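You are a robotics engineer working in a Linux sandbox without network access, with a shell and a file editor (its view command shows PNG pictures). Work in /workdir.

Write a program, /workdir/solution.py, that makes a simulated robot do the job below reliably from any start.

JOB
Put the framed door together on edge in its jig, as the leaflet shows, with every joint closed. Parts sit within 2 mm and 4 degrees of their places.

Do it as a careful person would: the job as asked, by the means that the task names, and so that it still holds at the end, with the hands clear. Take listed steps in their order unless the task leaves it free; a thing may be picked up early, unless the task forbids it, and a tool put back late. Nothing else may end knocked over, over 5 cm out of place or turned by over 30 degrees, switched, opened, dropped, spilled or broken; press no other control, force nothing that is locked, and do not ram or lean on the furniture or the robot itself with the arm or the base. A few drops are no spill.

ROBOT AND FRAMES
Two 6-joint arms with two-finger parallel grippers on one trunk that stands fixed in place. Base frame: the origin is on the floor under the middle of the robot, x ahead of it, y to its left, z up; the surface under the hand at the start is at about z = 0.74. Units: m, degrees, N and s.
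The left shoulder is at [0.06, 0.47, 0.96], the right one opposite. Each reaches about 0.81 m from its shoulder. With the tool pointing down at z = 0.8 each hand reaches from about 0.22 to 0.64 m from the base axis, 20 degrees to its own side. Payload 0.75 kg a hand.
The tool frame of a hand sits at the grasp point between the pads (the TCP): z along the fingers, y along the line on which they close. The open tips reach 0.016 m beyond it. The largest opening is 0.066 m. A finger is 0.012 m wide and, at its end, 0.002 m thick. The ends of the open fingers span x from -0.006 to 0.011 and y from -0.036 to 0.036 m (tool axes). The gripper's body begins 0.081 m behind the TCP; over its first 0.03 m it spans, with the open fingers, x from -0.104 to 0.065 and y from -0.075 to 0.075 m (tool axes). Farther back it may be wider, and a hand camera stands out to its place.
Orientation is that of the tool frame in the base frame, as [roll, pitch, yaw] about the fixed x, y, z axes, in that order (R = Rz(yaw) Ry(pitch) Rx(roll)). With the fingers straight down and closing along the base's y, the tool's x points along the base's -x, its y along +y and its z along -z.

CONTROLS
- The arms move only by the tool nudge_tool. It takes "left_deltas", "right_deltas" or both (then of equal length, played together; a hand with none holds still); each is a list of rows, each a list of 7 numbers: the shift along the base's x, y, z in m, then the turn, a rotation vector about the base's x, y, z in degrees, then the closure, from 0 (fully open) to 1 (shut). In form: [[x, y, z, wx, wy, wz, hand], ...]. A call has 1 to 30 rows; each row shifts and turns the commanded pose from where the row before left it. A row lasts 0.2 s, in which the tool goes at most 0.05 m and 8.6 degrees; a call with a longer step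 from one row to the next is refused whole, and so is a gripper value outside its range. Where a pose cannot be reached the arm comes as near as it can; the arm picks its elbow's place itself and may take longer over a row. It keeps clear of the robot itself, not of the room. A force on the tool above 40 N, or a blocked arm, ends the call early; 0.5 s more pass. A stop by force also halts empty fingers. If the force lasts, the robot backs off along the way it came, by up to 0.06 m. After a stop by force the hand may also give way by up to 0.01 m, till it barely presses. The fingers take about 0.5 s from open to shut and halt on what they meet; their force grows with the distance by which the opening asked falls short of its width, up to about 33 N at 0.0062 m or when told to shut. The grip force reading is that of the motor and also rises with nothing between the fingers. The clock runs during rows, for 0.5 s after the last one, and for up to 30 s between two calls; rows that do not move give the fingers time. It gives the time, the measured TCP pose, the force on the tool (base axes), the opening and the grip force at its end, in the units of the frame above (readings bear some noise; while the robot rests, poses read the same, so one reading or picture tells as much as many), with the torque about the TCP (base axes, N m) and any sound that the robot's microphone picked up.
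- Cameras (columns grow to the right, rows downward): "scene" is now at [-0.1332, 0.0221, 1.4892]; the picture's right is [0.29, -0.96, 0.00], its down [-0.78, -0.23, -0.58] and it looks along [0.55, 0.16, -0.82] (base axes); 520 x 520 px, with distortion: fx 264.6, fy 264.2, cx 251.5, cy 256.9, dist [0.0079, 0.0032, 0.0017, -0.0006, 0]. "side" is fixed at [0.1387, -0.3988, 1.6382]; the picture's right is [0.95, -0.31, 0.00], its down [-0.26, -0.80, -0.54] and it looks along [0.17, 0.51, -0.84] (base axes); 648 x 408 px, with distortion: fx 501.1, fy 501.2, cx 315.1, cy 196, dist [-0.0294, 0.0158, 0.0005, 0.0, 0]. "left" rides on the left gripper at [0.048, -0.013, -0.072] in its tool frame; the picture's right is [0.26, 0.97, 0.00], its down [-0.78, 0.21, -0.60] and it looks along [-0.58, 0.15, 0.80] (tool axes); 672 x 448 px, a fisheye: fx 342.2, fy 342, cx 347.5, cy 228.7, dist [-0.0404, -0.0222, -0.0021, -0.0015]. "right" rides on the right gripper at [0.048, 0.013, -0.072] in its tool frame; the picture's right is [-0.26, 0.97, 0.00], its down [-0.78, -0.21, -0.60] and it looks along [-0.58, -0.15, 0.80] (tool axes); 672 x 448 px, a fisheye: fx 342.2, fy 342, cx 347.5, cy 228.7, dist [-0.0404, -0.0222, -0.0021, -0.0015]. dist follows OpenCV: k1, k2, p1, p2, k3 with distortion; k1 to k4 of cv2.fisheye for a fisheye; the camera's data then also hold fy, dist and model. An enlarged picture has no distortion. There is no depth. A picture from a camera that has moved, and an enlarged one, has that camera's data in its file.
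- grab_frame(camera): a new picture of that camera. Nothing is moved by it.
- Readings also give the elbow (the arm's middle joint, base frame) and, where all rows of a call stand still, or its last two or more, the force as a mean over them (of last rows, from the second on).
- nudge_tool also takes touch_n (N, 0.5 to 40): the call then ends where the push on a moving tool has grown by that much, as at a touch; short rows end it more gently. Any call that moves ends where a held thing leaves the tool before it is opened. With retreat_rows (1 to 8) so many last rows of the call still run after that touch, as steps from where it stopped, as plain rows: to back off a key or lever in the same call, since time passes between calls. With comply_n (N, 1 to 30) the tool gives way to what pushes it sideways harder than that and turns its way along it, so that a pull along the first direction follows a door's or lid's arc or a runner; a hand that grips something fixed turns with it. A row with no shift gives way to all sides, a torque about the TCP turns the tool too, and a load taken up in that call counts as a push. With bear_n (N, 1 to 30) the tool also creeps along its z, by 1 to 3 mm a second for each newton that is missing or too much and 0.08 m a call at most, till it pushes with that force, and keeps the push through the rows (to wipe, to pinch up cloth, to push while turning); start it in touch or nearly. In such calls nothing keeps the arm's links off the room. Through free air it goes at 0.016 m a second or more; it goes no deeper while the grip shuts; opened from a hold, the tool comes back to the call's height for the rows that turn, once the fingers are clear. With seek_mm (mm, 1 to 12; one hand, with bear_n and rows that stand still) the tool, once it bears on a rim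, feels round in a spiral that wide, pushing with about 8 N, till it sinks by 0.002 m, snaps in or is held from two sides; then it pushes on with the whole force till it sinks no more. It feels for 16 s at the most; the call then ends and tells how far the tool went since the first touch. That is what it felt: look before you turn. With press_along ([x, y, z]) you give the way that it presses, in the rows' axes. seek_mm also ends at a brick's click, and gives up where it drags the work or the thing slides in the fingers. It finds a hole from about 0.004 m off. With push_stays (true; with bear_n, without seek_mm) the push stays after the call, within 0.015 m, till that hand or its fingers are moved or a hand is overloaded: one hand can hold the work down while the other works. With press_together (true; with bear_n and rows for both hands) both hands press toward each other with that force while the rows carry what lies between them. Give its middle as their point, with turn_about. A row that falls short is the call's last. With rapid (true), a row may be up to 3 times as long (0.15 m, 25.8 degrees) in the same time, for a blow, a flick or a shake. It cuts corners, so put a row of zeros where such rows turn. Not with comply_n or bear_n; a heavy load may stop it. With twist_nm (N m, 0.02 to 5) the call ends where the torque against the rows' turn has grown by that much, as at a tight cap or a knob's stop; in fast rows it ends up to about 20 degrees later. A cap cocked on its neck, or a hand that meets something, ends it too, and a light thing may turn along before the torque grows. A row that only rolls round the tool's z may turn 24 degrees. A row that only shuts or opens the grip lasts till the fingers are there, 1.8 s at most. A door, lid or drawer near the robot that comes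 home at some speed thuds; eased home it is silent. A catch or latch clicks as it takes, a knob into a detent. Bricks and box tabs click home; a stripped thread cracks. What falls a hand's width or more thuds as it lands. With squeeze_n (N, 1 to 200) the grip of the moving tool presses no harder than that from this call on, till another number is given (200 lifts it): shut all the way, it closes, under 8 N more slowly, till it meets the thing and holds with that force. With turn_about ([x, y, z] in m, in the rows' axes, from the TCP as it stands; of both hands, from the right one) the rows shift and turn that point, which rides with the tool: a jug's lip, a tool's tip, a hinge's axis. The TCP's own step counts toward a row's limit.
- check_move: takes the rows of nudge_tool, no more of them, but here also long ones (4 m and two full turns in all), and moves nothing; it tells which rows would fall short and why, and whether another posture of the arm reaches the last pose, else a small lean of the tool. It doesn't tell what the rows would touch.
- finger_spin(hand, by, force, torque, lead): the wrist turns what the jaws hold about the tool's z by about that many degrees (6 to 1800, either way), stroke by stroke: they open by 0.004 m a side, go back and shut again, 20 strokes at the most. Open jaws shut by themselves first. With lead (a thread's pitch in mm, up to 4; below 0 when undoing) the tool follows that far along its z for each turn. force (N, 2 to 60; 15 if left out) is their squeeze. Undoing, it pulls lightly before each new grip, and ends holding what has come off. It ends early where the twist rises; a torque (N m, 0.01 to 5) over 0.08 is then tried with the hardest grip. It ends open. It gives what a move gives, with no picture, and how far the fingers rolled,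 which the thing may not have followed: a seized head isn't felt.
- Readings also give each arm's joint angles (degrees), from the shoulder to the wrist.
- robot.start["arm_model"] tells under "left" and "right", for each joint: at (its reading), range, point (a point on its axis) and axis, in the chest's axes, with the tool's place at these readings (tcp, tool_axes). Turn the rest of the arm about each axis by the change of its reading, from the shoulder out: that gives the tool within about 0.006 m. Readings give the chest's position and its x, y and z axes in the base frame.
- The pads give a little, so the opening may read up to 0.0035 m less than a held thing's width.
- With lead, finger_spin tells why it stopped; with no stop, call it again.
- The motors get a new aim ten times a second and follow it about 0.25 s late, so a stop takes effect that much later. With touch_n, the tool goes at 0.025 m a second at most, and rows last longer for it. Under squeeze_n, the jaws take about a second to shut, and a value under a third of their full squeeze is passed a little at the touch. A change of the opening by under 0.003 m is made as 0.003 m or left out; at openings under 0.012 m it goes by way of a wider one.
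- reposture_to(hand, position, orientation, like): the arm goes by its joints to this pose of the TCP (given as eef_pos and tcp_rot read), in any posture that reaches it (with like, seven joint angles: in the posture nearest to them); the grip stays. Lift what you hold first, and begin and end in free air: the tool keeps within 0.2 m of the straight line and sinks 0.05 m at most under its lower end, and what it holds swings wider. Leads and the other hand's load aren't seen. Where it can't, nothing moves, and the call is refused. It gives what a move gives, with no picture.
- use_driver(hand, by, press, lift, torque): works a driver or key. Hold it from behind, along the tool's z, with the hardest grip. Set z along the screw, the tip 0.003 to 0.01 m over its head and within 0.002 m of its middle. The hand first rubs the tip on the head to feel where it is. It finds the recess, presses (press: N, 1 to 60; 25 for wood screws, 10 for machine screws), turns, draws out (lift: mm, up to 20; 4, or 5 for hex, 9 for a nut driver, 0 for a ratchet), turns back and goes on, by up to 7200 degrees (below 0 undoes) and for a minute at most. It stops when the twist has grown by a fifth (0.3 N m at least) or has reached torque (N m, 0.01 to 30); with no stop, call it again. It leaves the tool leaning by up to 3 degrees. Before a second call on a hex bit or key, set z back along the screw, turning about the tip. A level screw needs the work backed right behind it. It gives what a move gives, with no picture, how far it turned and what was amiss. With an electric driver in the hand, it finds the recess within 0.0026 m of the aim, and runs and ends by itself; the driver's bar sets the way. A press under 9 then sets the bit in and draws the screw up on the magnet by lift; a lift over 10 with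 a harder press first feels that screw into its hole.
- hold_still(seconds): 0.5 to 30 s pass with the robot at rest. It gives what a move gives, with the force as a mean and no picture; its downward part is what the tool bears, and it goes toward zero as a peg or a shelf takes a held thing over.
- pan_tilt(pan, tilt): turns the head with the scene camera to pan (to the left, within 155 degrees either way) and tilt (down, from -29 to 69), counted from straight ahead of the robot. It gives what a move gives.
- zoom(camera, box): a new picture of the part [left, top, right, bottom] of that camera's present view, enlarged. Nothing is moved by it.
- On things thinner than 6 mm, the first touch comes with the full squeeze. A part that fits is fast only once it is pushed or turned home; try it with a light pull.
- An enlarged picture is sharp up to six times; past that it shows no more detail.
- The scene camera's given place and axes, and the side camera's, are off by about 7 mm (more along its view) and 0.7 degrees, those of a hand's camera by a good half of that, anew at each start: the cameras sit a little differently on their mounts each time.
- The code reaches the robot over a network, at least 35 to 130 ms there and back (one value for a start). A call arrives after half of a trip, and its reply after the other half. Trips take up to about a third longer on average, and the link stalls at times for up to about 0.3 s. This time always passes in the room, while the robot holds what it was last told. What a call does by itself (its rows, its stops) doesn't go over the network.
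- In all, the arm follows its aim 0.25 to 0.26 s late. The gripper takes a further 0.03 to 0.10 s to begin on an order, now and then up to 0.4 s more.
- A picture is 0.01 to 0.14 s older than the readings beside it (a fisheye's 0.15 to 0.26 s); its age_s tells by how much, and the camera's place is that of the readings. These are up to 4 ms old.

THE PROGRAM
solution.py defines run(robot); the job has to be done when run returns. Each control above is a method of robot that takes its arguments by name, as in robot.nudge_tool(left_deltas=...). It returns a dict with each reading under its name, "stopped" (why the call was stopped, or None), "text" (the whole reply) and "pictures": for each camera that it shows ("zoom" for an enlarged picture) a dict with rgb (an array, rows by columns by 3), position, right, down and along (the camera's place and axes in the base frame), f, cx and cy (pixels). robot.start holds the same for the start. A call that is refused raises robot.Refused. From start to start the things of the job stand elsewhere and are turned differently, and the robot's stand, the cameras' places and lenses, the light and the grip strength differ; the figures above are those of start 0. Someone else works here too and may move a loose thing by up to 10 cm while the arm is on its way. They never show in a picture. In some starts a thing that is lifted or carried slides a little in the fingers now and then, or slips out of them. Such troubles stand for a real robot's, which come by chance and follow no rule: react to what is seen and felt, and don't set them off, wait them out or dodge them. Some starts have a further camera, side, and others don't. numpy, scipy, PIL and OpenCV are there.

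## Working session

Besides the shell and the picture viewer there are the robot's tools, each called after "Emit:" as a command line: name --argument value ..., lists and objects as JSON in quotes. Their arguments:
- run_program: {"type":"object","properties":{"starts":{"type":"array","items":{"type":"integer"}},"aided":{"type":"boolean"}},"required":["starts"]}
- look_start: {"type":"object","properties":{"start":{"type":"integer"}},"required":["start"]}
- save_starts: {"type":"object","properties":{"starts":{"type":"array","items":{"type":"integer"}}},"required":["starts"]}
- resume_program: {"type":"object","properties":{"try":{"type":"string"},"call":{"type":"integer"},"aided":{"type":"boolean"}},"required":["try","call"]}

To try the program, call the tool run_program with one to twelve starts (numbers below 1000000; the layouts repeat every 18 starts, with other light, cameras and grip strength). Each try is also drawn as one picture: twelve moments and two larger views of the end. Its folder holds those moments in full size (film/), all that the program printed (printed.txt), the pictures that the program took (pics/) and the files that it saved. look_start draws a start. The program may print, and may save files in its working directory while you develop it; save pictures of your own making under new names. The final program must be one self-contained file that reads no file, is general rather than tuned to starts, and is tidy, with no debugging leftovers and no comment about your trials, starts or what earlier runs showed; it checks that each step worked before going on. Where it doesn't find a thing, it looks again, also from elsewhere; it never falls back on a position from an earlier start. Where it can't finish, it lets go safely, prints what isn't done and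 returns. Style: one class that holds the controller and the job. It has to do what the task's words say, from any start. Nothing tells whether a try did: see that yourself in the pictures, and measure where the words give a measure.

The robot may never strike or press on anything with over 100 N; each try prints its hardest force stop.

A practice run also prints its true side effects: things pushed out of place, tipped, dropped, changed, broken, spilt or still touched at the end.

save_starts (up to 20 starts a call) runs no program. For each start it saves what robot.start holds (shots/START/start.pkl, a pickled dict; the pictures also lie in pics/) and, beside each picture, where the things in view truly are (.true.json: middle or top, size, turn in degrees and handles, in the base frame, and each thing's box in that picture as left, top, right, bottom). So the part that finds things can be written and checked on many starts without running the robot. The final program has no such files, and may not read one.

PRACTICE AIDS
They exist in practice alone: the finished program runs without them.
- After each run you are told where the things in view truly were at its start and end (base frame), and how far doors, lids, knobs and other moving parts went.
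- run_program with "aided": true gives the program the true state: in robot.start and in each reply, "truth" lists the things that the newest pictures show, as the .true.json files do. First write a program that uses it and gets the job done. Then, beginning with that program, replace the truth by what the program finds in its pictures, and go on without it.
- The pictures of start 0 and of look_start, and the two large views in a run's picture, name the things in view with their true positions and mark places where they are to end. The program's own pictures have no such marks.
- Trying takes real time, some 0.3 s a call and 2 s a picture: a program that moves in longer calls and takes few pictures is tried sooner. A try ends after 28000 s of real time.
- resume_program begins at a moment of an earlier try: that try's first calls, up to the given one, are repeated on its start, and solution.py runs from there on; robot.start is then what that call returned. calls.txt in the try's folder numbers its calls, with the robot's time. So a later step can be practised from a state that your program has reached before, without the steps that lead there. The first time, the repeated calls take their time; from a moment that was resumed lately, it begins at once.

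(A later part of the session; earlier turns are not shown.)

```bash
cd /workdir; cat src/e_fit.py src/f_search.py src/g_grasps.py
```

```text
# A pose expected within a spread (a covariance in the base's axes), alone or riding on a parent's pose.
Belief = namedtuple("Belief", "mean spread parent")


def within(*sizes):
    """The covariance of shifts (mm) along x, y, z and turns (degrees) about them."""
    return np.diag((np.array(sizes) * np.repeat([MM, DEG], 3)) ** 2)


def gather_edges(views, poses, names, hiding, reach, spacing):
    """The edges of the named things that should show in the views, with the pictures' edges near them."""
    pieces = solids([(FORMS[name], poses[name]) for name in FORMS if name in poses] + hiding)
    found = []
    for view, name in itertools.product(views, names):
        edges = visible_edges(view, poses[view.camera], FORMS[name], poses[name], pieces, spacing)
        if len(edges.local):
            find_edges(view, edges, reach)
            edges.view, edges.name = view, name
            found.append(edges)
    return found


def rough_fit(views, poses, names, hiding, key, spread, reach):
    """Moves one camera or thing to where, within reach pixels, the named things' edges suit the views best."""
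    found = gather_edges(views, poses, names, hiding, reach, 14)
    if found:
        slopes = [edge_motion(e.view, poses[e.view.camera], poses[e.name], e)[1 if e.name == key else 2] for e in found]
        step = best_step(np.concatenate([e.offsets for e in found]), np.concatenate([e.merits for e in found]),
                         np.concatenate(slopes), np.linalg.cholesky(spread), reach)
        poses[key] = moved(poses[key], step)


def fine_fit(views, poses, names, hiding, beliefs, spacing=6):
    """Fits all poses that have a belief to the views together. Tells how well each thing's edges were found."""
    slot = {key: slice(6 * index, 6 * index + 6) for index, key in enumerate(beliefs)}
    found = gather_edges(views, poses, names, hiding, 8, spacing)
    for blur in (3, 3, 2, 2, 1.3, 1.3, 1, 0.8, 0.8):
        slopes, misses = [], []
        for key, prior in beliefs.items():
            slope, mean = np.zeros((6, 6 * len(slot))), prior.mean
            slope[:, slot[key]] = np.eye(6)
            if prior.parent:
                mean = poses[prior.parent] @ mean
                lever = np.cross(mean[:3, 3] - poses[prior.parent][:3, 3], np.eye(3))
                slope[:, slot[prior.parent]] = -np.block([[np.eye(3), lever], [np.zeros((3, 3)), np.eye(3)]])
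            scale = np.linalg.inv(np.linalg.cholesky(prior.spread))
            slopes.append(scale @ slope)
            misses.append(scale @ step_between(poses[key], mean))
        for edges in found:
            camera = edges.view.camera
            moved_by, with_body, with_eye = edge_motion(edges.view, poses[camera], poses[edges.name], edges)
            edges.miss, edges.weight = match(edges.offsets, edges.merits, moved_by, blur)
            slope = np.zeros((len(moved_by), 6 * len(slot)))
            for key, block in ((edges.name, with_body), (camera, with_eye)):
                if key in slot:
                    slope[:, slot[key]] = block
            scale = np.sqrt(edges.weight * min(1, 150 / len(moved_by)))
            slopes.append(slope * scale[:, None])
            misses.append(edges.miss * scale)
        slopes, misses = np.concatenate(slopes), np.concatenate(misses)
        spread = np.linalg.inv(slopes.T @ slopes)
        step = spread @ slopes.T @ misses
        for key in slot:
            poses[key] = moved(poses[key], step[slot[key]])
    fit = SimpleNamespace(edges=found, spread={key: spread[slot[key], slot[key]] for key in slot}, hits={}, counts={})
    for edges in found:
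        for key in (edges.name, edges.view.camera):
            fit.hits[key] = fit.hits.get(key, 0) + np.sum((np.abs(edges.miss) < 1.2) & (edges.weight > 0.03))
            fit.counts[key] = fit.counts.get(key, 0) + len(edges.miss)
    return fit


def agreement(fit, key):
    """The share of a thing's or camera's edge points that lie on edges of the pictures."""
    return fit.hits.get(key, 0) / (fit.counts.get(key, 0) + 5)


# ---------------------------------------------------------------- searching a whole picture

def sample(view, eye, field, points, axes, places):
    """A picture's values at a body's points, for one turn of the body and many places."""
    return look_up(field, project(view, eye, places[:, None] + points @ axes.T)[0])


def all_pixels(view, stride):
    return np.stack(np.meshgrid(*[np.arange(0, size, stride) for size in view.size]), -1).astype(float)


def local_contrast(tone, scale):
    return np.clip(cv2.GaussianBlur(tone, (0, 0), 1.2 * scale) - cv2.GaussianBlur(tone, (0, 0), 7 * scale), -0.3, 0.3)


def search_board(view, eye):
    """Likely poses of the board, best first: where the parts and the jig stand out from it as they should."""
    guess = pose(WORK_MIDDLE, turn(-90 * DEG * Z))
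    pixels = all_pixels(view, 2)
    rays = pixel_rays(view, eye, pixels.reshape(-1, 2))
    distance, paint, normal = cast(solids([(FORMS[name], guess @ HOMES[name]) for name in FORMS]), eye[:3, 3], rays)
    drawn = expected_tones(np.where(paint, paint, BOARD), np.where(paint[:, None], normal, Z))
    wanted = local_contrast(drawn.reshape(pixels.shape), 0.5).reshape(-1, 2) * (0.6, 1) * (paint[:, None] > 0)
    chances = np.abs(wanted).sum(1)
    picked = np.random.default_rng(0).choice(len(rays), 250, p=chances / chances.sum())
    points = carry(inverse(guess), eye[:3, 3] + rays[picked] * distance[picked, None])
    field = local_contrast(tones(view.image), 1)
    offsets = np.arange(-0.2, 0.2, 0.008)
    places = WORK_MIDDLE + np.array([(x, 1.4 * y, 0) for x in offsets for y in offsets])
    found = []
    for yaw in range(-130, -49, 2):
        score = (sample(view, eye, field, points, turn(yaw * DEG * Z), places) * unit(wanted[picked])).sum((1, 2))
        found.append((score.max(), pose(places[score.argmax()], turn(yaw * DEG * Z))))
    return [frame for _, frame in sorted(found, key=lambda entry: -entry[0])[:3]]


def stray_blue(view, eye, poses, hiding):
    """How much each pixel looks like a part (1) or like wood (-1); 0 where something known may hide one."""
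    pixels = all_pixels(view, 2)
    pieces = solids([(FORMS[name], poses[name]) for name in FORMS if name in poses] + hiding)
    paint = cast(pieces, eye[:3, 3], pixel_rays(view, eye, pixels.reshape(-1, 2)))[1].reshape(pixels.shape[:2])
    paint = cv2.resize(paint.astype(np.uint8), view.size, interpolation=cv2.INTER_NEAREST)
    blueness = tones(view.image)[..., 1]
    wood = np.median(blueness[paint == BOARD]) if np.any(paint == BOARD) else -0.6
    field = np.clip((blueness - wood - 0.38) / 0.15, -1, 1)
    known = cv2.dilate(np.isin(paint, (BLUE, ROBOT)).astype(np.uint8), np.ones((5, 5)))
    return np.where(known, 0, field * np.where((paint == 0) & (field > 0), 0.6, 1)).astype(np.float32)


def search_part(view, eye, field, name, board):
    """Likely resting poses of a part, best first: where it covers the most stray blue."""
    form, random = FORMS[name], np.random.default_rng(0)
    half = form.half * ((1, 1, 0.8) if form is RAIL else 1)
    points = np.clip(random.normal(size=(90, 3)), -1, 1) * (half - 1.5 * MM)
    pixels = np.argwhere(field > 0.3)[:, ::-1]
    rays = pixel_rays(view, eye, pixels)
    rays = rays[rays[:, 2] < -0.1]
    found = []
    for axes in (np.eye(3), turn(90 * DEG * X), turn(90 * DEG * Y)):
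        height = board[2, 3] + np.abs(axes[2]) @ form.half
        seeds = eye[:3, 3] + rays * ((height - eye[2, 3]) / rays[:, 2:])
        seeds = seeds[(np.abs(carry(inverse(board), seeds)[:, :2]) < (0.47, 0.27)).all(1)]
        if height - board[2, 3] > 0.1 or not len(seeds):
            continue
        seeds = seeds[random.permutation(len(seeds))[:700]]
        best = []
        for yaw in range(0, 180, 3):
            turned = turn(yaw * DEG * Z) @ axes
            score = sample(view, eye, field, points, turned, seeds).mean(1)
            best.append((score.max(), yaw, pose(seeds[score.argmax()], turned)))
        for _ in range(2):
            score, yaw, frame = max(best, key=lambda entry: entry[0])
            best = [entry for entry in best if abs((entry[1] - yaw + 90) % 180 - 90) > 7]
            found.append((score, frame))
    return [frame for score, frame in sorted(found, key=lambda entry: -entry[0]) if score > 0.1]


def flips(name):
    """The half turns after which a part fills the same room, but has its groove elsewhere."""
    if FORMS[name] is STILE:
        return [np.eye(4), pose(axes=turn(np.pi * X))]
    return [np.eye(4), pose(axes=turn(np.pi * Z))] if FORMS[name] is RAIL else [np.eye(4)]


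def twins(name):
    """The half turns after which a part is just as it was."""
    axes = (Z,) if FORMS[name] is STILE else (X,) if FORMS[name] is RAIL else (X, Y, Z)
    return [np.eye(4)] + [pose(axes=turn(np.pi * axis)) for axis in axes]


# ---------------------------------------------------------------- grasps and joints

PAD = np.array([2.5, 0, 8]) * MM


def grasps_of(form):
    """All ways to pinch a part: tool poses in its frame, their widths, and how poorly the pads lie on it."""
    half = form.half * ((1, 1, 0.8) if form is RAIL else 1)
    frames, widths, flaws = [], [], []
    for closing in np.flatnonzero(half < 0.028):
        first, second = (axis for axis in range(3) if axis != closing)
        spans = [np.linspace(-1, 1, 2 * int(half[axis] / (2 * MM + half[axis] / 22)) + 1) * (half[axis] - 2 * MM)
                 for axis in (first, second)]
        spots = np.zeros((len(spans[0]) * len(spans[1]), 3))
        spots[:, [first, second]] = list(itertools.product(*spans))
        for angle, sign in itertools.product(np.arange(0, 360, 7.5) * DEG, (-1, 1)):
            ahead, across = np.cos(angle) * np.eye(3)[first] + np.sin(angle) * np.eye(3)[second], sign * np.eye(3)[closing]
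            axes = np.c_[np.cross(across, ahead), across, ahead]
            depth = ((half + spots * np.sign(ahead)) / np.maximum(np.abs(ahead), 1e-6))[:, [first, second]].min(1)
            edge = (half - np.abs(spots + 5 * MM * ahead))[:, [first, second]].min(1)
            good = (depth > 7 * MM) & (depth < 0.042) & (edge > 2 * MM)
            frames += [pose(spot - axes @ PAD, axes) for spot in spots[good]]
            widths += [2 * half[closing]] * good.sum()
            flaws += list(np.maximum(0.02 - depth[good], 0) / 0.008 + np.maximum(0.01 - edge[good], 0) / 0.008)
    return SimpleNamespace(frames=np.array(frames), widths=np.array(widths), flaws=np.array(flaws))


def opening_for(width):
    return min(width + 0.022, 0.066)


def hand_shapes(tool, width):
    return [(finger, tool @ pose(side * width / 2 * Y)) for finger, side in zip(FINGERS, (-1, 1))] + [(PALM, tool)]


def backed_off(tool, distance):
    """The tool drawn back along its fingers and upward."""
    return shifted(tool, distance * unit(0.6 * Z - tool[:3, 2]))


# How a part goes into the frame, in the frame's axes (x along the jig's slot, z up), one end first:
# on: what carries it; height: of its middle over that thing's; lead: the corner that enters first, from the part's
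# middle; depth: how far that sinks in all; inset: how far short of its place along x it enters; tilt: at that time.
Joint = namedtuple("Joint", "on height lead depth inset tilt")
RAIL_JOINT = Joint("lower stile", 73 * MM, (18.5 * MM, -60 * MM), 12 * MM, 9 * MM, 8 * DEG)
JOINTS = {"lower stile": Joint("jig", 22.5 * MM, (148 * MM, -25 * MM), 20 * MM, 9 * MM, 4 * DEG),
          "first rail": RAIL_JOINT, "second rail": RAIL_JOINT,
          "panel": Joint("lower stile", 72 * MM, (110.5 * MM, -60 * MM), 109 * MM, 5 * MM, 8 * DEG),
          "upper stile": Joint("lower stile", 146 * MM, (141.5 * MM, -25 * MM), 12 * MM, -6 * MM, 7 * DEG)}
RAIL_PLACE = 123 * MM


def seat_of(name, base, end):
    """A part's pose in the finished door; for a rail, at that end (1 or -1 along the base's x)."""
    if FORMS[name] is RAIL:
        return base @ pose((end * RAIL_PLACE, 0, JOINTS[name].height), turn(np.pi * (end > 0) * Z))
    return base @ pose(JOINTS[name].height * Z, turn(np.pi * (name == "upper stile") * X))


def on_way_in(name, base, seat, end, height, inset, tilt):
    """The part's pose with its leading corner at a height over its last place, set back and tilted."""
    along, up = JOINTS[name].lead
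    corner = seat[:3, 3] + base[:3, :3] @ (end * along, 0, up)
    return shifted(swung(seat, corner, end * tilt * base[:3, 1]), base[:3, :3] @ (-end * inset, 0, height))
```

```bash
cd /workdir; cat src/m_class.py
```

```text
# ---------------------------------------------------------------- the controller and the job

class Trouble(Exception):
    """A step didn't work; the job looks again and takes it up anew."""


class DoorBuilder:
    """Fits models of the things to the pictures, learns the arms' errors from them and builds the door."""

    def __init__(self, robot):
        self.robot, self.reply = robot, robot.start
        self.lenses = robot.start["pictures"]
        self.poses, self.mounted, self.set_in = {}, {}, set()
        self.stand = (STAND, pose(robot.start["chest position"]))
        self.random = np.random.default_rng(0)
        self.arms = {hand: self.new_arm(hand) for hand in HANDS}

    def new_arm(self, hand):
        """An arm with its errors still to be learnt: of six joint readings, its base and its camera's mount."""
        chain = arm_chain(self.reply, hand)
        joints = read_joints(chain, self.reply, hand)
        doubt = np.r_[np.array([2, 2, 2, 4, 3, 4]) * DEG, np.array([9, 9, 4]) * MM, np.array([1, 1, 2.5]) * MM, [0.4 * DEG] * 3]
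        return SimpleNamespace(
            chain=chain, joints=joints, aim=joints, wanted=joints, way=np.zeros(6), width=0.066, closure=0.0,
            sag=np.array([0, 0.9, 0.5, 0, 0, 0]) * DEG, slack=np.array([0.2, 0.5, 0.25, 0.1, 0.1, 0.1]) * DEG,
            mount=inverse(forward(chain, joints).tool) @ camera_pose(self.lenses[hand]), side=np.sign(chain.points[1, 1]),
            errors=np.zeros(15), doubt=np.diag(doubt ** 2), load=None, grip=None)

    # ------------------------------------------------------------ where the arms truly are

    def posture(self, hand, joints=None):
        arm = self.arms[hand]
        result = forward(arm.chain, (arm.joints if joints is None else joints) + arm.errors[:6])
        result.tool, result.points = shifted(result.tool, arm.errors[6:9]), result.points + arm.errors[6:9]
        return result

    def tool(self, hand):
        return self.posture(hand).tool

    def mount(self, hand):
        return moved(self.arms[hand].mount, self.arms[hand].errors[9:])

    def joints_for(self, hand, tool):
        """The readings at which the tool truly has a pose, or None where it can't well have it."""
        arm = self.arms[hand]
        joints = backward(arm.chain, shifted(tool, -arm.errors[6:9]))
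        if joints is None:
            return None
        joints = joints - arm.errors[:6]
        return joints if self.within_limits(hand, joints) else None

    def within_limits(self, hand, joints):
        low, high = self.arms[hand].chain.limits
        return np.all((joints > low + 3 * DEG) & (joints < high - 3 * DEG)) and joints[2] > 19 * DEG < joints[4] + 7 * DEG

    def bodies(self, hand, joints=None, width=None):
        """The arm's fingers, palm and links as (shape, pose) pairs."""
        arm = self.posture(hand, joints)
        placed = hand_shapes(arm.tool, self.arms[hand].width if width is None else width)
        for start, end in ((2, 4), (1, 2)):
            along = unit(arm.points[end] - arm.points[start])
            placed.append((LINK, pose(arm.points[start], np.c_[along, arm.axes[1], np.cross(along, arm.axes[1])])))
        return placed

    def camera_model(self, hand):
        """The pose that the hand's camera should have, how it moves with the arm's errors, and its spread."""
        arm = self.posture(hand)
        eye = arm.tool @ self.mount(hand)
        slopes = np.c_[np.c_[np.cross(arm.axes, eye[:3, 3] - arm.points), arm.axes].T, np.eye(6, 3),
                       np.kron(np.eye(2), arm.tool[:3, :3])]
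        noise = np.diag(np.repeat([1.0 * MM, 0.2 * DEG], 3) ** 2)
        return eye, slopes, slopes @ self.arms[hand].doubt @ slopes.T + noise

    def learn_arm(self, hand, spread):
        """Takes the fitted pose of the hand's camera into the arm's errors (a Kalman step)."""
        arm = self.arms[hand]
        before = arm.errors
        for _ in range(3):
            eye, slopes, expected = self.camera_model(hand)
            gain = arm.doubt @ slopes.T @ np.linalg.inv(expected + spread)
            arm.errors = before + gain @ (step_between(eye, self.poses[hand]) + slopes @ (arm.errors - before))
        drift = np.r_[[0.04 * DEG] * 6, [0.3 * MM] * 3, np.zeros(6)]
        arm.doubt = arm.doubt - gain @ slopes @ arm.doubt + np.diag(drift ** 2)

    # ------------------------------------------------------------ moving

    def take_reply(self, reply):
        self.reply = reply
        for hand, arm in self.arms.items():
            arm.joints, arm.width = read_joints(arm.chain, reply, hand), reply[hand + "_width"]
            if arm.load:
                self.poses[arm.load] = self.tool(hand) @ arm.grip

    def play(self, hand, path, rest=2, free=True, **options):
        """Leads the arm through joint angles, one row each. It allows for each joint's sag and for the slack
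        that friction leaves, and learns both from where moves through free air end."""
        arm, aims = self.arms[hand], []
        for joints in path:
            arm.way, arm.wanted = np.clip(arm.way + (joints - arm.wanted) / (0.15 * DEG), -1, 1), joints
            aims.append(joints - arm.sag + arm.slack * arm.way)
        aims += (aims[-1:] or [arm.aim]) * rest
        for first in range(0, len(aims), 30):
            frames = [forward(arm.chain, aim).tool for aim in [arm.aim] + aims[first:first + 30]]
            steps = [step_between(start, end) / np.repeat([1, DEG], 3) for start, end in zip(frames, frames[1:])]
            rows = [[*step.tolist(), arm.closure] for step in steps]
            self.take_reply(self.robot.nudge_tool(**{hand + "_deltas": rows}, **options))
            arm.aim = aims[first + len(rows) - 1]
            if self.reply["stopped"]:
                arm.aim, arm.wanted = arm.joints - arm.sag, arm.joints
                raise Trouble(f"the {hand} arm stopped: {self.reply['stopped']}")
        if free and path:
            miss = np.clip(arm.joints - arm.wanted, -2 * DEG, 2 * DEG)
            arm.sag = arm.sag + 0.4 * miss
            arm.slack = np.clip(arm.slack - 0.12 * miss * arm.way, 0, 1.5 * DEG)

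    def spaced(self, hand, corners, pace):
        """Joint angles from the present aim through the corners, at most pace (m) a row, easing in and out."""
        arm = self.arms[hand]
        corners = np.array([arm.wanted, *corners])
        fine = np.concatenate([np.linspace(a, b, 4, endpoint=False) for a, b in zip(corners, corners[1:])] + [corners[-1:]])
        frames = [forward(arm.chain, joints).tool for joints in fine]
        steps = np.array([step_between(start, end) for start, end in zip(frames, frames[1:])])
        sizes = [np.linalg.norm(steps[:, :3], axis=1), 0.3 * np.linalg.norm(steps[:, 3:], axis=1),
                 0.2 * np.abs(np.diff(fine, axis=0)).max(1)]
        way = np.r_[0, np.cumsum(np.max(sizes, axis=0) + 1e-9)]
        count = int(way[-1] / pace) + 1
        rates = np.minimum(np.minimum(np.arange(count + 2) + 1, count + 2 - np.arange(count + 2)), 3) if count > 3 else np.ones(count)
        marks = np.cumsum(rates) / np.sum(rates) * way[-1]
        return list(np.array([np.interp(marks, way, column) for column in fine.T]).T)

    def glide(self, hand, *tools, pace=0.012, **options):
        """Moves the tool in straight lines through poses near by."""
        arm = self.arms[hand]
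        start, corners = self.posture(hand, arm.wanted).tool, []
        for tool in tools:
            step = step_between(start, tool)
            count = int(max(np.linalg.norm(step[:3]) / 0.015, np.linalg.norm(step[3:]) / (5 * DEG))) + 1
            corners += [self.joints_for(hand, moved(start, step * (index + 1) / count)) for index in range(count)]
            start = tool
        if any(joints is None for joints in corners):
            raise Trouble(f"the {hand} hand can't reach along its way")
        self.play(hand, self.spaced(hand, corners, pace), **options)

    def settle(self, hand, tool, tolerance=1.5 * MM):
        """Aims anew, in free air, till the tool rests at a pose."""
        for _ in range(4):
            miss = step_between(self.tool(hand), tool)
            if np.linalg.norm(miss[:3]) < tolerance and np.linalg.norm(miss[3:]) < DEG:
                return
            self.glide(hand, tool)

    def obstacles(self, hand, skip=()):
        """All that the hand may run into: the things, the table, the leaflet's side of it and the other arm."""
        things = [(FORMS[name], self.poses[name]) for name in FORMS if name in self.poses and name not in skip]
        other = self.bodies(HANDS[hand == "left"]) if hand else []
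        return solids(things + other + [(SURROUNDINGS, self.poses["board"]), self.stand])

    def room(self, hand, joints, pieces, width=None):
        """The least distance of the arm and its load from the obstacles."""
        arm = self.arms[hand]
        placed = self.bodies(hand, joints, width)[:4]
        if arm.load:
            placed.append((FORMS[arm.load], self.posture(hand, joints).tool @ arm.grip))
        return clearance(placed, pieces)

    def travel(self, hand, tool, margin=0.02):
        """Takes the tool to a pose by a way that keeps clear of everything."""
        arm, goal = self.arms[hand], self.joints_for(hand, tool)
        if goal is None:
            raise Trouble(f"the {hand} hand can't reach where it should go")
        if np.abs(goal - arm.wanted).max() < 0.5 * DEG:
            return
        pieces, start = self.obstacles(hand, [arm.load]), arm.wanted
        needed = [min(margin, self.room(hand, end, pieces) - 2 * MM) for end in (start, goal)]

        def free(first, last):
            count = int(np.abs(last - first).max() / (3 * DEG)) + 3
            for joints in self.random.permutation(np.linspace(first, last, count)):
                gone = [0.1 * np.abs(joints - end).max() for end in (start, goal)]
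                if self.room(hand, joints, pieces) < min(margin, needed[0] + gone[0], needed[1] + gone[1]):
                    return False
            return True

        for attempt in range(300):
            lift = np.array([0, -1, 0, 0, 0, 0]) * min(attempt, 40) * DEG
            vias = [start + (goal - start) * share + lift * self.random.uniform(0.3, 1)
                    + self.random.normal(size=6) * min(attempt / 4, 20) * DEG
                    for share in (self.random.uniform(0, 0.4), self.random.uniform(0.6, 1))]
            corners = [start, *vias, goal]
            if all(self.within_limits(hand, via) for via in vias) and all(map(free, corners, corners[1:])):
                self.play(hand, self.spaced(hand, corners[1:], 0.022 if arm.load else 0.032))
                return
        raise Trouble(f"no free way for the {hand} arm")

    def parking(self, hand):
        return pose((0.3, 0.5 * self.arms[hand].side, 1.06), DOWN)

    def reposture(self, hand):
        """Parks an empty arm by its joints, after which its aim is known exactly."""
        arm, tool = self.arms[hand], self.parking(hand)
        aim = backward(arm.chain, tool)
        like = np.zeros(7)
        like[arm.chain.used] = aim / DEG
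        angles = Rotation.from_matrix(tool[:3, :3]).as_euler("xyz", degrees=True)
        self.take_reply(self.robot.reposture_to(hand=hand, position=tool[:3, 3].tolist(), orientation=angles.tolist(),
                                                like=like.tolist()))
        arm.aim, arm.wanted, arm.way = aim, aim + arm.sag, np.zeros(6)

    def set_fingers(self, hand, width, **options):
        self.arms[hand].closure = float(np.clip(1 - width / 0.066, 0, 1))
        self.play(hand, [], rest=4, **options)

    # ------------------------------------------------------------ looking

    def snap(self, camera, focus=None, radius=0.1):
        """An enlarged picture of a ball of space, or the widest one that the camera gives."""
        lens = self.lenses[camera]
        size = np.array(lens["rgb"].shape[1::-1])
        middle, half = np.array([lens["cx"], lens["cy"]]), size.min() / 2
        if focus is not None:
            local = carry(inverse(self.poses[camera]), [focus])
            middle = lens_pixels(lens, local)[0]
            half = np.clip(lens["f"] * radius / np.linalg.norm(local), size.max() / 14, half)
        corner = np.clip(middle - half, 0, size - 2 * half).astype(int)
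        reply = self.robot.zoom(camera=camera, box=[*corner.tolist(), *(corner + int(2 * half)).tolist()])
        return make_view(camera, reply["pictures"]["zoom"])

    def hiding(self):
        return [body for hand in HANDS for body in self.bodies(hand)] + [self.stand]

    def known(self):
        return [name for name in FORMS if name in self.poses]

    def expectation(self, name):
        """Where a thing should be, and how freely it may have moved."""
        for hand, arm in self.arms.items():
            if arm.load == name:
                tool = self.tool(hand)
                axes = np.kron(np.eye(2), tool[:3, :3])
                lever = np.eye(6)
                lever[:3, 3:] = np.cross(self.poses[name][:3, 3] - tool[:3, 3], np.eye(3)).T * -1
                spread = lever @ axes @ np.diag(np.array([2 * MM, 0.4 * MM, 2 * MM, 0.5 * DEG, 2.5 * DEG, 0.5 * DEG]))
                return Belief(inverse(self.mount(hand)) @ arm.grip, spread @ spread.T, hand)
        loose = (2, 2, 1, 1.5, 1.5, 1) if name in self.set_in else (1.5, 1.5, 0.3, 0.3, 0.3, 0.7)
        return Belief(self.poses[name], within(*((0.5, 0.5, 0.1, 0.05, 0.05, 0.2) if name == "jig" else loose)), None)

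    def find_camera(self, views, camera, mean, spread):
        """Finds a camera's pose from the things that stand still, with more tries the less it is known."""
        still = [name for name in self.known() if all(arm.load != name for arm in self.arms.values())]
        own, hiding = [view for view in views if view.camera == camera], self.hiding()
        step = np.minimum(np.sqrt(np.diag(spread)), np.repeat([7 * MM, 1.5 * DEG], 3))
        vague = np.sqrt(np.diag(spread))[3:].max() > 1.5 * DEG
        best, most = mean, -1
        for attempt in range(16 if vague else 3):
            start = moved(mean, self.random.multivariate_normal(np.zeros(6), spread) * min(attempt, 1))
            poses = {**self.poses, camera: start}
            rough_fit(own, poses, still, hiding, camera, np.diag(step ** 2) if vague else 2 * spread, 36 if vague else 24)
            fit = fine_fit(own, poses, still, hiding, {camera: Belief(mean, 4 * spread, None)}, 10)
            if agreement(fit, camera) > most:
                best, most = poses[camera], agreement(fit, camera)
            if most > 0.7:
                break
        self.poses[camera] = best
        return most

    def fit_all(self, views, beliefs):
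        """Fits cameras and things to the views, and learns from the hands' cameras."""
        for _ in range(2):
            fit = fine_fit(views, self.poses, self.known(), self.hiding(), beliefs)
        for hand in HANDS:
            if hand in fit.counts and agreement(fit, hand) > 0.5:
                self.learn_arm(hand, fit.spread[hand])
        return fit

    def look(self, focus, radius, hands=(), closely=()):
        """Looks at a spot with the fixed cameras and those of some hands, and brings all poses up to date."""
        beliefs = {camera: Belief(mean, within(0.2, 0.2, 0.2, 0.02, 0.02, 0.02), None) for camera, mean in self.mounted.items()}
        beliefs.update({name: self.expectation(name) for name in self.known() if name != "board"})
        for hand in HANDS:
            self.poses[hand], _, spread = self.camera_model(hand)
            beliefs[hand] = Belief(self.poses[hand], spread, None)
        views = [self.snap(camera, focus, radius) for camera in self.mounted] + [self.snap(hand) for hand in hands]
        views += [self.snap(hand, focus, radius) for hand in closely]
        for hand in {*hands, *closely}:
            self.find_camera(views, hand, beliefs[hand].mean, beliefs[hand].spread)
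        for name in self.known()[2:]:
            prior = beliefs[name]
            if prior.parent:
                self.poses[name] = self.poses[prior.parent] @ prior.mean
            if prior.parent or name in self.set_in:
                rough_fit(views, self.poses, [name], self.hiding(), name, prior.spread + within(1, 1, 1, 0.2, 0.2, 0.2), 24)
        fit = self.fit_all(views, beliefs)
        for hand, arm in self.arms.items():
            if arm.load and agreement(fit, arm.load) > 0.45:
                self.hold(hand, arm.load)
        return fit

    def try_pose(self, views, name, frame, spread):
        """Fits one thing to the views from a guess. Gives how well its edges agree, and the pose."""
        poses, hiding = {**self.poses, name: frame}, self.hiding()
        rough_fit(views, poses, [name], hiding, name, spread, 24)
        for _ in range(2):
            fit = fine_fit(views, poses, [name], hiding, {name: Belief(frame, spread, None)})
        return agreement(fit, name), poses[name]

    def board_views(self):
        board = self.poses["board"]
        return [self.snap(camera, carry(board, (along, 0, 0.02)), 0.2) for camera in self.mounted for along in (-0.24, 0, 0.24)]

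    def find_board(self):
        """Finds the board, and from it the true poses of the fixed cameras. Gives views of the whole board."""
        for pan, tilt in ((0, 50), (20, 45), (-20, 45)):
            self.take_reply(self.robot.pan_tilt(pan=pan, tilt=tilt))
            given = {camera: camera_pose(self.robot.grab_frame(camera=camera)["pictures"][camera])
                     for camera in self.lenses if camera not in HANDS}
            self.poses, self.mounted = dict(given), dict(given)
            for board in search_board(self.snap("scene", WORK_MIDDLE, 0.62), given["scene"]):
                self.poses.update({name: board @ HOMES[name] for name in FORMS}, **given)
                views = self.board_views()
                if self.find_camera(views, "scene", given["scene"], within(9, 9, 7, 0.7, 0.7, 1.4)) < 0.5:
                    continue
                step = step_between(self.poses["scene"], given["scene"]) * (1, 1, 0, 0, 0, 1)
                back = moved(self.poses["scene"], step) @ inverse(self.poses["scene"])
                self.poses.update({name: back @ self.poses[name] for name in (*FORMS, "scene")})
                self.mounted = {"scene": self.poses["scene"]}
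                for camera in given.keys() - {"scene"}:
                    if self.find_camera(views, camera, given[camera], within(10, 10, 10, 1, 1, 1.6)) > 0.5:
                        self.mounted[camera] = self.poses[camera]
                return [view for view in views if view.camera in self.mounted]
        raise Trouble("the board with the jig isn't to be seen")

    def find_parts(self, views):
        """Checks that the loose parts are where they were thought to be, and searches for those that aren't."""
        loose = [name for name in PARTS if name not in self.set_in and all(arm.load != name for arm in self.arms.values())]
        lost = []
        for name in loose:
            share, frame = self.try_pose(views, name, self.poses[name], within(2, 2, 0.3, 0.3, 0.3, 1)) if name in self.poses else (0, None)
            self.poses[name] = frame
            if share < 0.55:
                lost.append(name)
                del self.poses[name]
        wide = self.snap("scene", self.poses["board"][:3, 3], 0.55) if lost else None
        for name in sorted(lost, key=lambda name: -np.prod(np.sort(FORMS[name].half)[1:])):
            field = stray_blue(wide, self.poses["scene"], self.poses, self.hiding())
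            found = [self.try_pose(views, name, frame @ flip, within(5, 5, 0.5, 0.5, 0.5, 3))
                     for frame in search_part(wide, self.poses["scene"], field, name, self.poses["board"]) for flip in flips(name)]
            share, frame = max(found, key=lambda entry: entry[0], default=(0, None))
            if share > 0.5:
                self.poses[name] = frame

    def learn_hand(self, hand):
        """Shows the board to the hand's camera from several postures."""
        side, jig = self.arms[hand].side, self.poses["jig"][:3, 3]
        shoulder = self.arms[hand].chain.points[1]
        middle = shoulder + unit((jig - shoulder) * (1, 1, 0)) * 0.42
        for height, yaw, lean in ((1.04, -20, 5), (1.0, -90, 20), (0.98, 30, 30), (0.97, -70, 0)):
            axes = turn(lean * DEG * unit(np.cross(jig - shoulder, Z))) @ turn(side * yaw * DEG * Z) @ DOWN
            self.travel(hand, pose((*middle[:2], height), axes))
            self.poses[hand], _, spread = self.camera_model(hand)
            views = [self.snap(hand)]
            if self.find_camera(views, hand, self.poses[hand], spread) > 0.5:
                self.fit_all(views, {hand: Belief(self.poses[hand], 4 * spread, None)})
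        self.travel(hand, self.parking(hand))

    def get_ready(self):
        for hand in HANDS:
            self.reposture(hand)
        self.find_parts(self.find_board())
        for hand in HANDS:
            self.learn_hand(hand)
```

```bash
cd /workdir; cat src/n_job.py src/z_dev.py
```

```text
    # ------------------------------------------------------------ choosing hands and grasps

    def strain(self, hand, part, grasps):
        """How awkward each grasp is with the part in a pose; infinite where it is plainly out of reach."""
        tools = part @ grasps.frames
        ahead, pads = tools[:, :3, 2], tools[:, :3, 3] + tools[:, :3, :3] @ PAD
        arm = self.posture(hand)
        wrist = tools[:, :3, 3] - ahead * np.linalg.norm(arm.tool[:3, 3] - arm.points[4]) - arm.points[1]
        reach = np.linalg.norm(wrist, axis=1)
        lever = np.abs((np.cross(part[:3, 3] - pads, Z) * tools[:, :3, 1]).sum(1))
        cost = (lever / 0.06) ** 2 + 1.2 * (1 + ahead[:, 2]) + (np.maximum(reach - 0.55, 0) / 0.04) ** 2
        return np.where((reach < 0.594) & (ahead[:, 2] < -0.15), cost, np.inf)

    def fits(self, hand, tools, width, pieces, margin):
        """Whether the hand can take these poses, the first of them clear of the pieces."""
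        joints = []
        for tool in tools:
            joints.append(self.joints_for(hand, tool))
            if joints[-1] is None or np.abs(joints[-1] - joints[0]).max() > 45 * DEG:
                return False
        fingers, rest = self.bodies(hand, joints[0], width)[:2], self.bodies(hand, joints[0], width)[2:4]
        return clearance(fingers, pieces) > margin and clearance(rest, pieces) > 8 * MM

    def cheapest(self, costs, test, count):
        """The cheapest few of many choices that pass a test, as (cost, index)."""
        order = np.argsort(costs + self.random.uniform(0, 0.1, len(costs)))[:2500]
        passed = ((costs[index], index) for index in order if np.isfinite(costs[index]) and test(index))
        return list(itertools.islice(passed, count))

    def plan(self, name, ends):
        """Chooses hand and grasp for a part and the end to set first; with a handover if no one hand does it all."""
        part, form, joint = self.poses[name], FORMS[name], JOINTS[name]
        grasps, base = grasps_of(form), self.base(name)
        around, itself = self.obstacles(None, [name]), solids([(form, np.eye(4))])

        def can_take(hand, index):
            tool = part @ grasps.frames[index]
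            return (clearance([(PALM, grasps.frames[index])], itself) > 5 * MM
                    and self.fits(hand, [tool, backed_off(tool, 0.045), shifted(tool, 0.04 * Z)],
                                  opening_for(grasps.widths[index]), around, 0))

        def can_set(way, index):
            grasp = grasps.frames[index]
            last = way.last @ grasp
            return (clearance([(PALM, grasp)], itself) > 5 * MM
                    and self.fits(way.hand, [last, backed_off(last, 0.04), way.above @ grasp],
                                  opening_for(grasps.widths[index]), around, 2 * MM))

        ways = []
        for hand, end, twin in itertools.product(HANDS, ends, twins(name)):
            seat = seat_of(name, base, end) @ twin
            above = on_way_in(name, base, seat, end, joint.depth + 0.02, joint.inset, joint.tilt)
            for short in (0, 0.03) if name == "panel" else (0,):
                costs = np.maximum(self.strain(hand, above, grasps), self.strain(hand, seat, grasps)) + 40 * short
                costs += 0.6 * (end * base[1, 0] * self.arms[hand].side < 0)
                ways.append(SimpleNamespace(hand=hand, end=end, twin=twin, above=above, short=short,
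                                            last=shifted(seat, short * Z), costs=costs + grasps.flaws))
        taking = {hand: self.strain(hand, part, grasps) for hand in HANDS}
        direct = [(cost, way, index) for way in ways for cost, index in self.cheapest(
            way.costs + 0.5 * taking[way.hand], lambda index: can_take(way.hand, index) and can_set(way, index), 1)]
        if direct:
            _, way, index = min(direct, key=lambda entry: entry[0])
            return way, [(way.hand, grasps.frames[index], grasps.widths[index], None)]
        takes = {hand: self.cheapest(taking[hand] + grasps.flaws, lambda index: can_take(hand, index), 150) for hand in HANDS}
        pairs = [(first + second, way, giving, getting) for way in ways
                 for second, getting in self.cheapest(way.costs, lambda index: can_set(way, index), 150)
                 for first, giving in takes[HANDS[way.hand == "left"]]]
        for _, way, giving, getting in sorted(pairs, key=lambda entry: entry[0]):
            holds = [(hand, grasps.frames[index], grasps.widths[index])
                     for hand, index in ((HANDS[way.hand == "left"], giving), (way.hand, getting))]
            meeting = self.meeting_pose(*holds)
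            if meeting is not None:
                return way, [(*holds[0], None), (*holds[1], meeting)]
        raise Trouble(f"no hand can take the {name} and set it in")

    def meeting_pose(self, giver, taker):
        """A pose in the air in which one hand can take a part from the other, each from its own side."""
        first, second = giver[1], taker[1]
        if np.linalg.norm(carry(first, PAD) - carry(second, PAD)) < 0.03 or abs(first[:3, 2] @ second[:3, 2] + 0.15) > 0.65:
            return None
        pieces = solids(hand_shapes(first, opening_for(giver[2])))
        if clearance(hand_shapes(second, opening_for(taker[2])), pieces) < 0.012:
            return None
        down, across = unit(first[:3, 2] + second[:3, 2]), unit(first[:3, 2] - second[:3, 2])
        toward = self.arms[taker[0]].side * Y
        for lean in (15, 35, -5):
            ahead = turn(-lean * DEG * Y) @ -Z
            axes = np.c_[ahead, toward, np.cross(ahead, toward)] @ np.c_[down, across, np.cross(down, across)].T
            meeting = pose((self.poses["jig"][0, 3] - 0.13, 0, 0.96), axes)
            if all(self.joints_for(hand, tool) is not None for hand, grasp, _ in (giver, taker)
                   for tool in (meeting @ grasp, meeting @ grasp @ pose(-0.05 * Z))):
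                return meeting
        return None

    def base(self, name):
        """The upright frame of what carries a part, with x the way of the jig's."""
        carrier = self.poses[JOINTS[name].on]
        along = unit(carrier[:3, 0] * (1, 1, 0)) * np.sign(carrier[:3, 0] @ self.poses["jig"][:3, 0])
        return pose(carrier[:3, 3], np.c_[along, np.cross(Z, along), Z])

    # ------------------------------------------------------------ taking

    def look_at(self, name, hands, point=None):
        """Looks at a part, or at a point of it, and makes sure that it is where it was thought to be."""
        radius = max(np.linalg.norm(FORMS[name].half), 0.09) + 0.02
        fit = self.look(self.poses[name][:3, 3] if point is None else (point + self.poses[name][:3, 3]) / 2, radius, hands)
        if agreement(fit, name) < 0.45:
            raise Trouble(f"the {name} isn't where it should be")

    def close_on(self, hand, name, grasp, width):
        """Brings the open hand from near by around a part and shuts it."""
        arm = self.arms[hand]
        self.glide(hand, self.poses[name] @ grasp @ pose(-0.02 * Z))
        self.settle(hand, self.poses[name] @ grasp @ pose(-0.02 * Z))
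        self.look_at(name, [hand])
        self.glide(hand, self.poses[name] @ grasp, pace=0.006)
        self.settle(hand, self.poses[name] @ grasp)
        self.set_fingers(hand, 0)
        if not width - 5 * MM < arm.width < width + 3 * MM:
            raise Trouble(f"the fingers didn't close on the {name}")

    def hold(self, hand, name):
        self.arms[hand].load, self.arms[hand].grip = name, inverse(self.tool(hand)) @ self.poses[name]

    def let_go(self, hand, width):
        """Takes the strain off the arm and opens its fingers."""
        arm = self.arms[hand]
        arm.way = np.zeros(6)
        self.play(hand, [arm.joints], rest=1, free=False)
        arm.load = None
        self.set_fingers(hand, opening_for(width))

    def pick_up(self, hand, name, grasp, width):
        self.set_fingers(hand, opening_for(width))
        self.travel(hand, backed_off(self.poses[name] @ grasp, 0.045))
        self.look_at(name, [hand])
        self.close_on(hand, name, grasp, width)
        self.hold(hand, name)
        self.glide(hand, shifted(self.tool(hand), 0.04 * Z), pace=0.008)
        self.look_at(name, [hand])

    def hand_over(self, giver, giver_width, taker, grasp, width, meeting):
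        name = self.arms[giver].load
        self.travel(giver, meeting @ inverse(self.arms[giver].grip))
        self.set_fingers(taker, opening_for(width))
        self.travel(taker, self.poses[name] @ grasp @ pose(-0.05 * Z))
        self.look_at(name, HANDS)
        self.close_on(taker, name, grasp, width)
        self.let_go(giver, giver_width)
        self.hold(taker, name)
        self.glide(giver, self.tool(giver) @ pose(-0.05 * Z))
        self.travel(giver, self.parking(giver))
        self.look_at(name, [taker])

    # ------------------------------------------------------------ setting in

    def steer(self, hand, *parts, **options):
        """Moves the held part through poses."""
        self.glide(hand, *[part @ inverse(self.arms[hand].grip) for part in parts], **options)

    def mouth(self, name, end):
        """The middle of the opening (or tenon) that a part's corner has to meet at one end, as it stands now."""
        joint, base = JOINTS[name], self.base(name)
        corner = seat_of(name, base, end)[:3, 3] + base[:3, :3] @ (end * joint.lead[0], 0, joint.lead[1] + joint.depth)
        mate = joint.on
        if name in ("panel", "upper stile"):
            mate = max(("first rail", "second rail"), key=lambda rail: end * base[:3, 0] @ self.poses[rail][:3, 3])
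        return carry(self.poses[mate], carry(inverse(self.poses[mate]), corner) * (1, 0, 1))

    def corner(self, name, end):
        """Where the held part's lower corner at one end is."""
        along, up = JOINTS[name].lead
        part, base = self.poses[name], self.base(name)
        return carry(part, np.rint(part[:3, :3].T @ base[:3, :3]) @ (end * along, 0, up))

    def find_mouth(self, hand, name, end, aligned, pose_for):
        """Lowers a corner onto its opening, looks, and tries again beside that until it has gone in.

        pose_for(aside, height) gives the part's pose with that corner beside and over the opening."""
        across, trim = self.base(name)[:3, 1], 0.0
        for attempt in range(30):
            self.steer(hand, pose_for(trim, 4 * MM), pace=0.005, free=aligned)
            if attempt == 0:
                self.look_at(name, [hand], self.mouth(name, end))
                self.steer(hand, pose_for(trim, 4 * MM), pace=0.005, free=aligned)
            self.steer(hand, pose_for(trim, -6 * MM), pace=0.003, free=False)
            self.look_at(name, [hand], self.mouth(name, end))
            miss = self.corner(name, end) - self.mouth(name, end)
            self.note("peck", name, end, "trim", round(trim * 1e3, 2), "miss", miss * 1e3)
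            if miss[2] < -2 * MM and abs(miss @ across) < 2.5 * MM:
                return trim
            trim -= 0.6 * miss @ across
        raise Trouble(f"the {name} doesn't go in")

    def set_part(self, way, name, width):
        """Sets the held part into the frame, one end first."""
        hand, end, joint = way.hand, way.end, JOINTS[name]

        def coming(height, inset, tilt, aside=0.0):
            base = self.base(name)
            part = on_way_in(name, base, seat_of(name, base, end) @ way.twin, end, height, inset, tilt)
            return shifted(part, base[:3, 1] * (aside + (self.mouth(name, end) - base[:3, 3]) @ base[:3, 1]))

        self.travel(hand, coming(joint.depth + 0.02, joint.inset, joint.tilt) @ inverse(self.arms[hand].grip))
        self.look_at(name, [hand], self.mouth(name, end))
        trim = self.find_mouth(hand, name, end, True,
                               lambda aside, height: coming(joint.depth + height, joint.inset, joint.tilt, aside))
        against = -np.sign(joint.inset) * 2 * MM
        self.steer(hand, coming(joint.depth - 8 * MM, joint.inset, joint.tilt, trim),
                   coming(joint.depth - 8 * MM, against, joint.tilt, trim), pace=0.003, free=False)
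        self.look_at(name, [hand], self.mouth(name, end))
        self.note("slid", (self.corner(name, end) - self.mouth(name, end)) * 1e3, (self.corner(name, -end) - self.mouth(name, -end)) * 1e3)
        if name == "panel":
            def second(aside, height):
                span = 2 * joint.lead[0]
                part = coming(joint.depth - 0.014, against, (0.014 + height) / span, trim)
                across = self.base(name)[:3, 1]
                aside += (self.mouth(name, -end) - self.mouth(name, end)) @ across - trim
                return swung(part, self.mouth(name, end), -end * aside / span * Z)
            self.find_mouth(hand, name, -end, False, second)
            self.steer(hand, coming(joint.depth - 0.02, 0, 0, trim), pace=0.004, free=False)
        else:
            self.steer(hand, coming(joint.depth - 8 * MM, against, 0, trim), pace=0.003, free=False)
        self.look_at(name, [hand])
        self.note("level", (self.corner(name, end) - self.mouth(name, end)) * 1e3, (self.corner(name, -end) - self.mouth(name, -end)) * 1e3)
        self.steer(hand, coming(way.short or -5 * MM, against * (FORMS[name] is RAIL), 0, trim), pace=0.004, free=False)
        self.look_at(name, [hand])
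        self.note("seated", step_between(seat_of(name, self.base(name), end) @ way.twin, self.poses[name]) / np.repeat([MM, DEG], 3))
        self.let_go(hand, width)
        self.set_in.add(name)
        self.glide(hand, backed_off(self.tool(hand), 0.04))
        self.look_at(name, [hand])
        self.note("left", step_between(seat_of(name, self.base(name), end) @ way.twin, self.poses[name]) / np.repeat([MM, DEG], 3))

    def fetch_and_set(self, name, ends):
        way, holds = self.plan(name, ends)
        self.note("plan", name, way.hand, way.end, way.short, [(h, g[:3, 3] * 1e3, g[:3, 2], g[:3, 0], w) for h, g, w, m in holds])
        for hand in HANDS:
            if hand != holds[0][0]:
                self.travel(hand, self.parking(hand))
        self.pick_up(holds[0][0], name, *holds[0][1:3])
        if len(holds) > 1:
            self.hand_over(holds[0][0], holds[0][2], *holds[1])
        self.set_part(way, name, holds[-1][2])

    def note(self, *words):
        pass


# ================================================================ DEV
import pickle, time, traceback
np.set_printoptions(precision=2, suppress=True, linewidth=200)
U = np.r_[[1e3] * 3, [1 / DEG] * 3]
LOG = open("log.txt", "w")


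def log(*a):
    print(*a, file=LOG, flush=True)


def draw_fit(poses, fit, path):
    ims = []
    for v in {id(e.view): e.view for e in fit.edges}.values():
        im = (255 * (np.clip(v.image[..., ::-1], 0, 255) / 255) ** 0.7).astype(np.uint8).copy()
        for e in fit.edges:
            if e.view is v:
                for p, m, w in zip(project(v, poses[v.camera], carry(poses[e.name], e.local))[0], e.miss, e.weight):
                    cv2.circle(im, (int(round(p[0])), int(round(p[1]))), 1, (0, 255, 0) if abs(m) < 1.2 and w > 0.03 else (0, 0, 255), -1)
        ims.append(cv2.resize(im, (int(560 * im.shape[1] / im.shape[0]), 560), interpolation=cv2.INTER_AREA))
    if ims:
        cv2.imwrite(path, np.hstack(ims), [cv2.IMWRITE_JPEG_QUALITY, 88])


class Dev(DoorBuilder):
    n = 0
    cur = None

    def look_at(self, name, *a):
        self.cur = name
        super().look_at(name, *a)
        for h, arm in self.arms.items():
            if arm.load:
                log('      grip', step_between(self.g0, inverse(arm.grip)) * U if self.g0n == (h, name) else 'new', 'w', arm.width, 'F', self.reply[h + '_wrist_force'], 'qerr', (arm.joints - arm.wanted) / DEG)
                if self.g0n != (h, name):
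                    self.g0n, self.g0 = (h, name), inverse(arm.grip)

    g0n = None

    def fit_all(self, views, beliefs):
        before = {h: self.camera_model(h)[0] for h in HANDS}
        fit = super().fit_all(views, beliefs)
        self.n += 1
        draw_fit(self.poses, fit, f"f{self.n:03d}.jpg")
        log(f"  f{self.n:03d} t={self.reply['time']}", " ".join(f"{k[:7]}={agreement(fit, k):.2f}/{fit.counts[k]}" for k in fit.counts if k in HANDS or k == self.cur or (k in PARTS and agreement(fit, k) < 0.5 and fit.counts[k] > 30)),
            *[f"{h[0]}cam{step_between(before[h], self.poses[h]) * U}" for h in HANDS if h in fit.counts])
        return fit

    def find_camera(self, views, camera, mean, spread):
        r = super().find_camera(views, camera, mean, spread)
        if camera not in HANDS or r < 0.6:
            log("  find_camera", camera, round(r, 2), step_between(mean, self.poses[camera]) * U)
        return r

    def note(self, *a):
        log(*a)

    def find_parts(self, views):
        super().find_parts(views)
        log("parts", *[f"{k}:{(self.poses[k][:3, 3] * 1e3).round()}yaw{np.arctan2(self.poses[k][1, 0], self.poses[k][0, 0]) / DEG:.0f}z{self.poses[k][2, 2]:.0f}" if k in self.poses else k + ":LOST" for k in FORMS])


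def run(robot):
    job = Dev(robot)
    try:
        exec(DEV_MAIN)
    except Exception:
        log(traceback.format_exc())
        print(traceback.format_exc()[-600:])
    log("cpu", time.process_time())
```

View /workdir/runs/014_start6/film.png

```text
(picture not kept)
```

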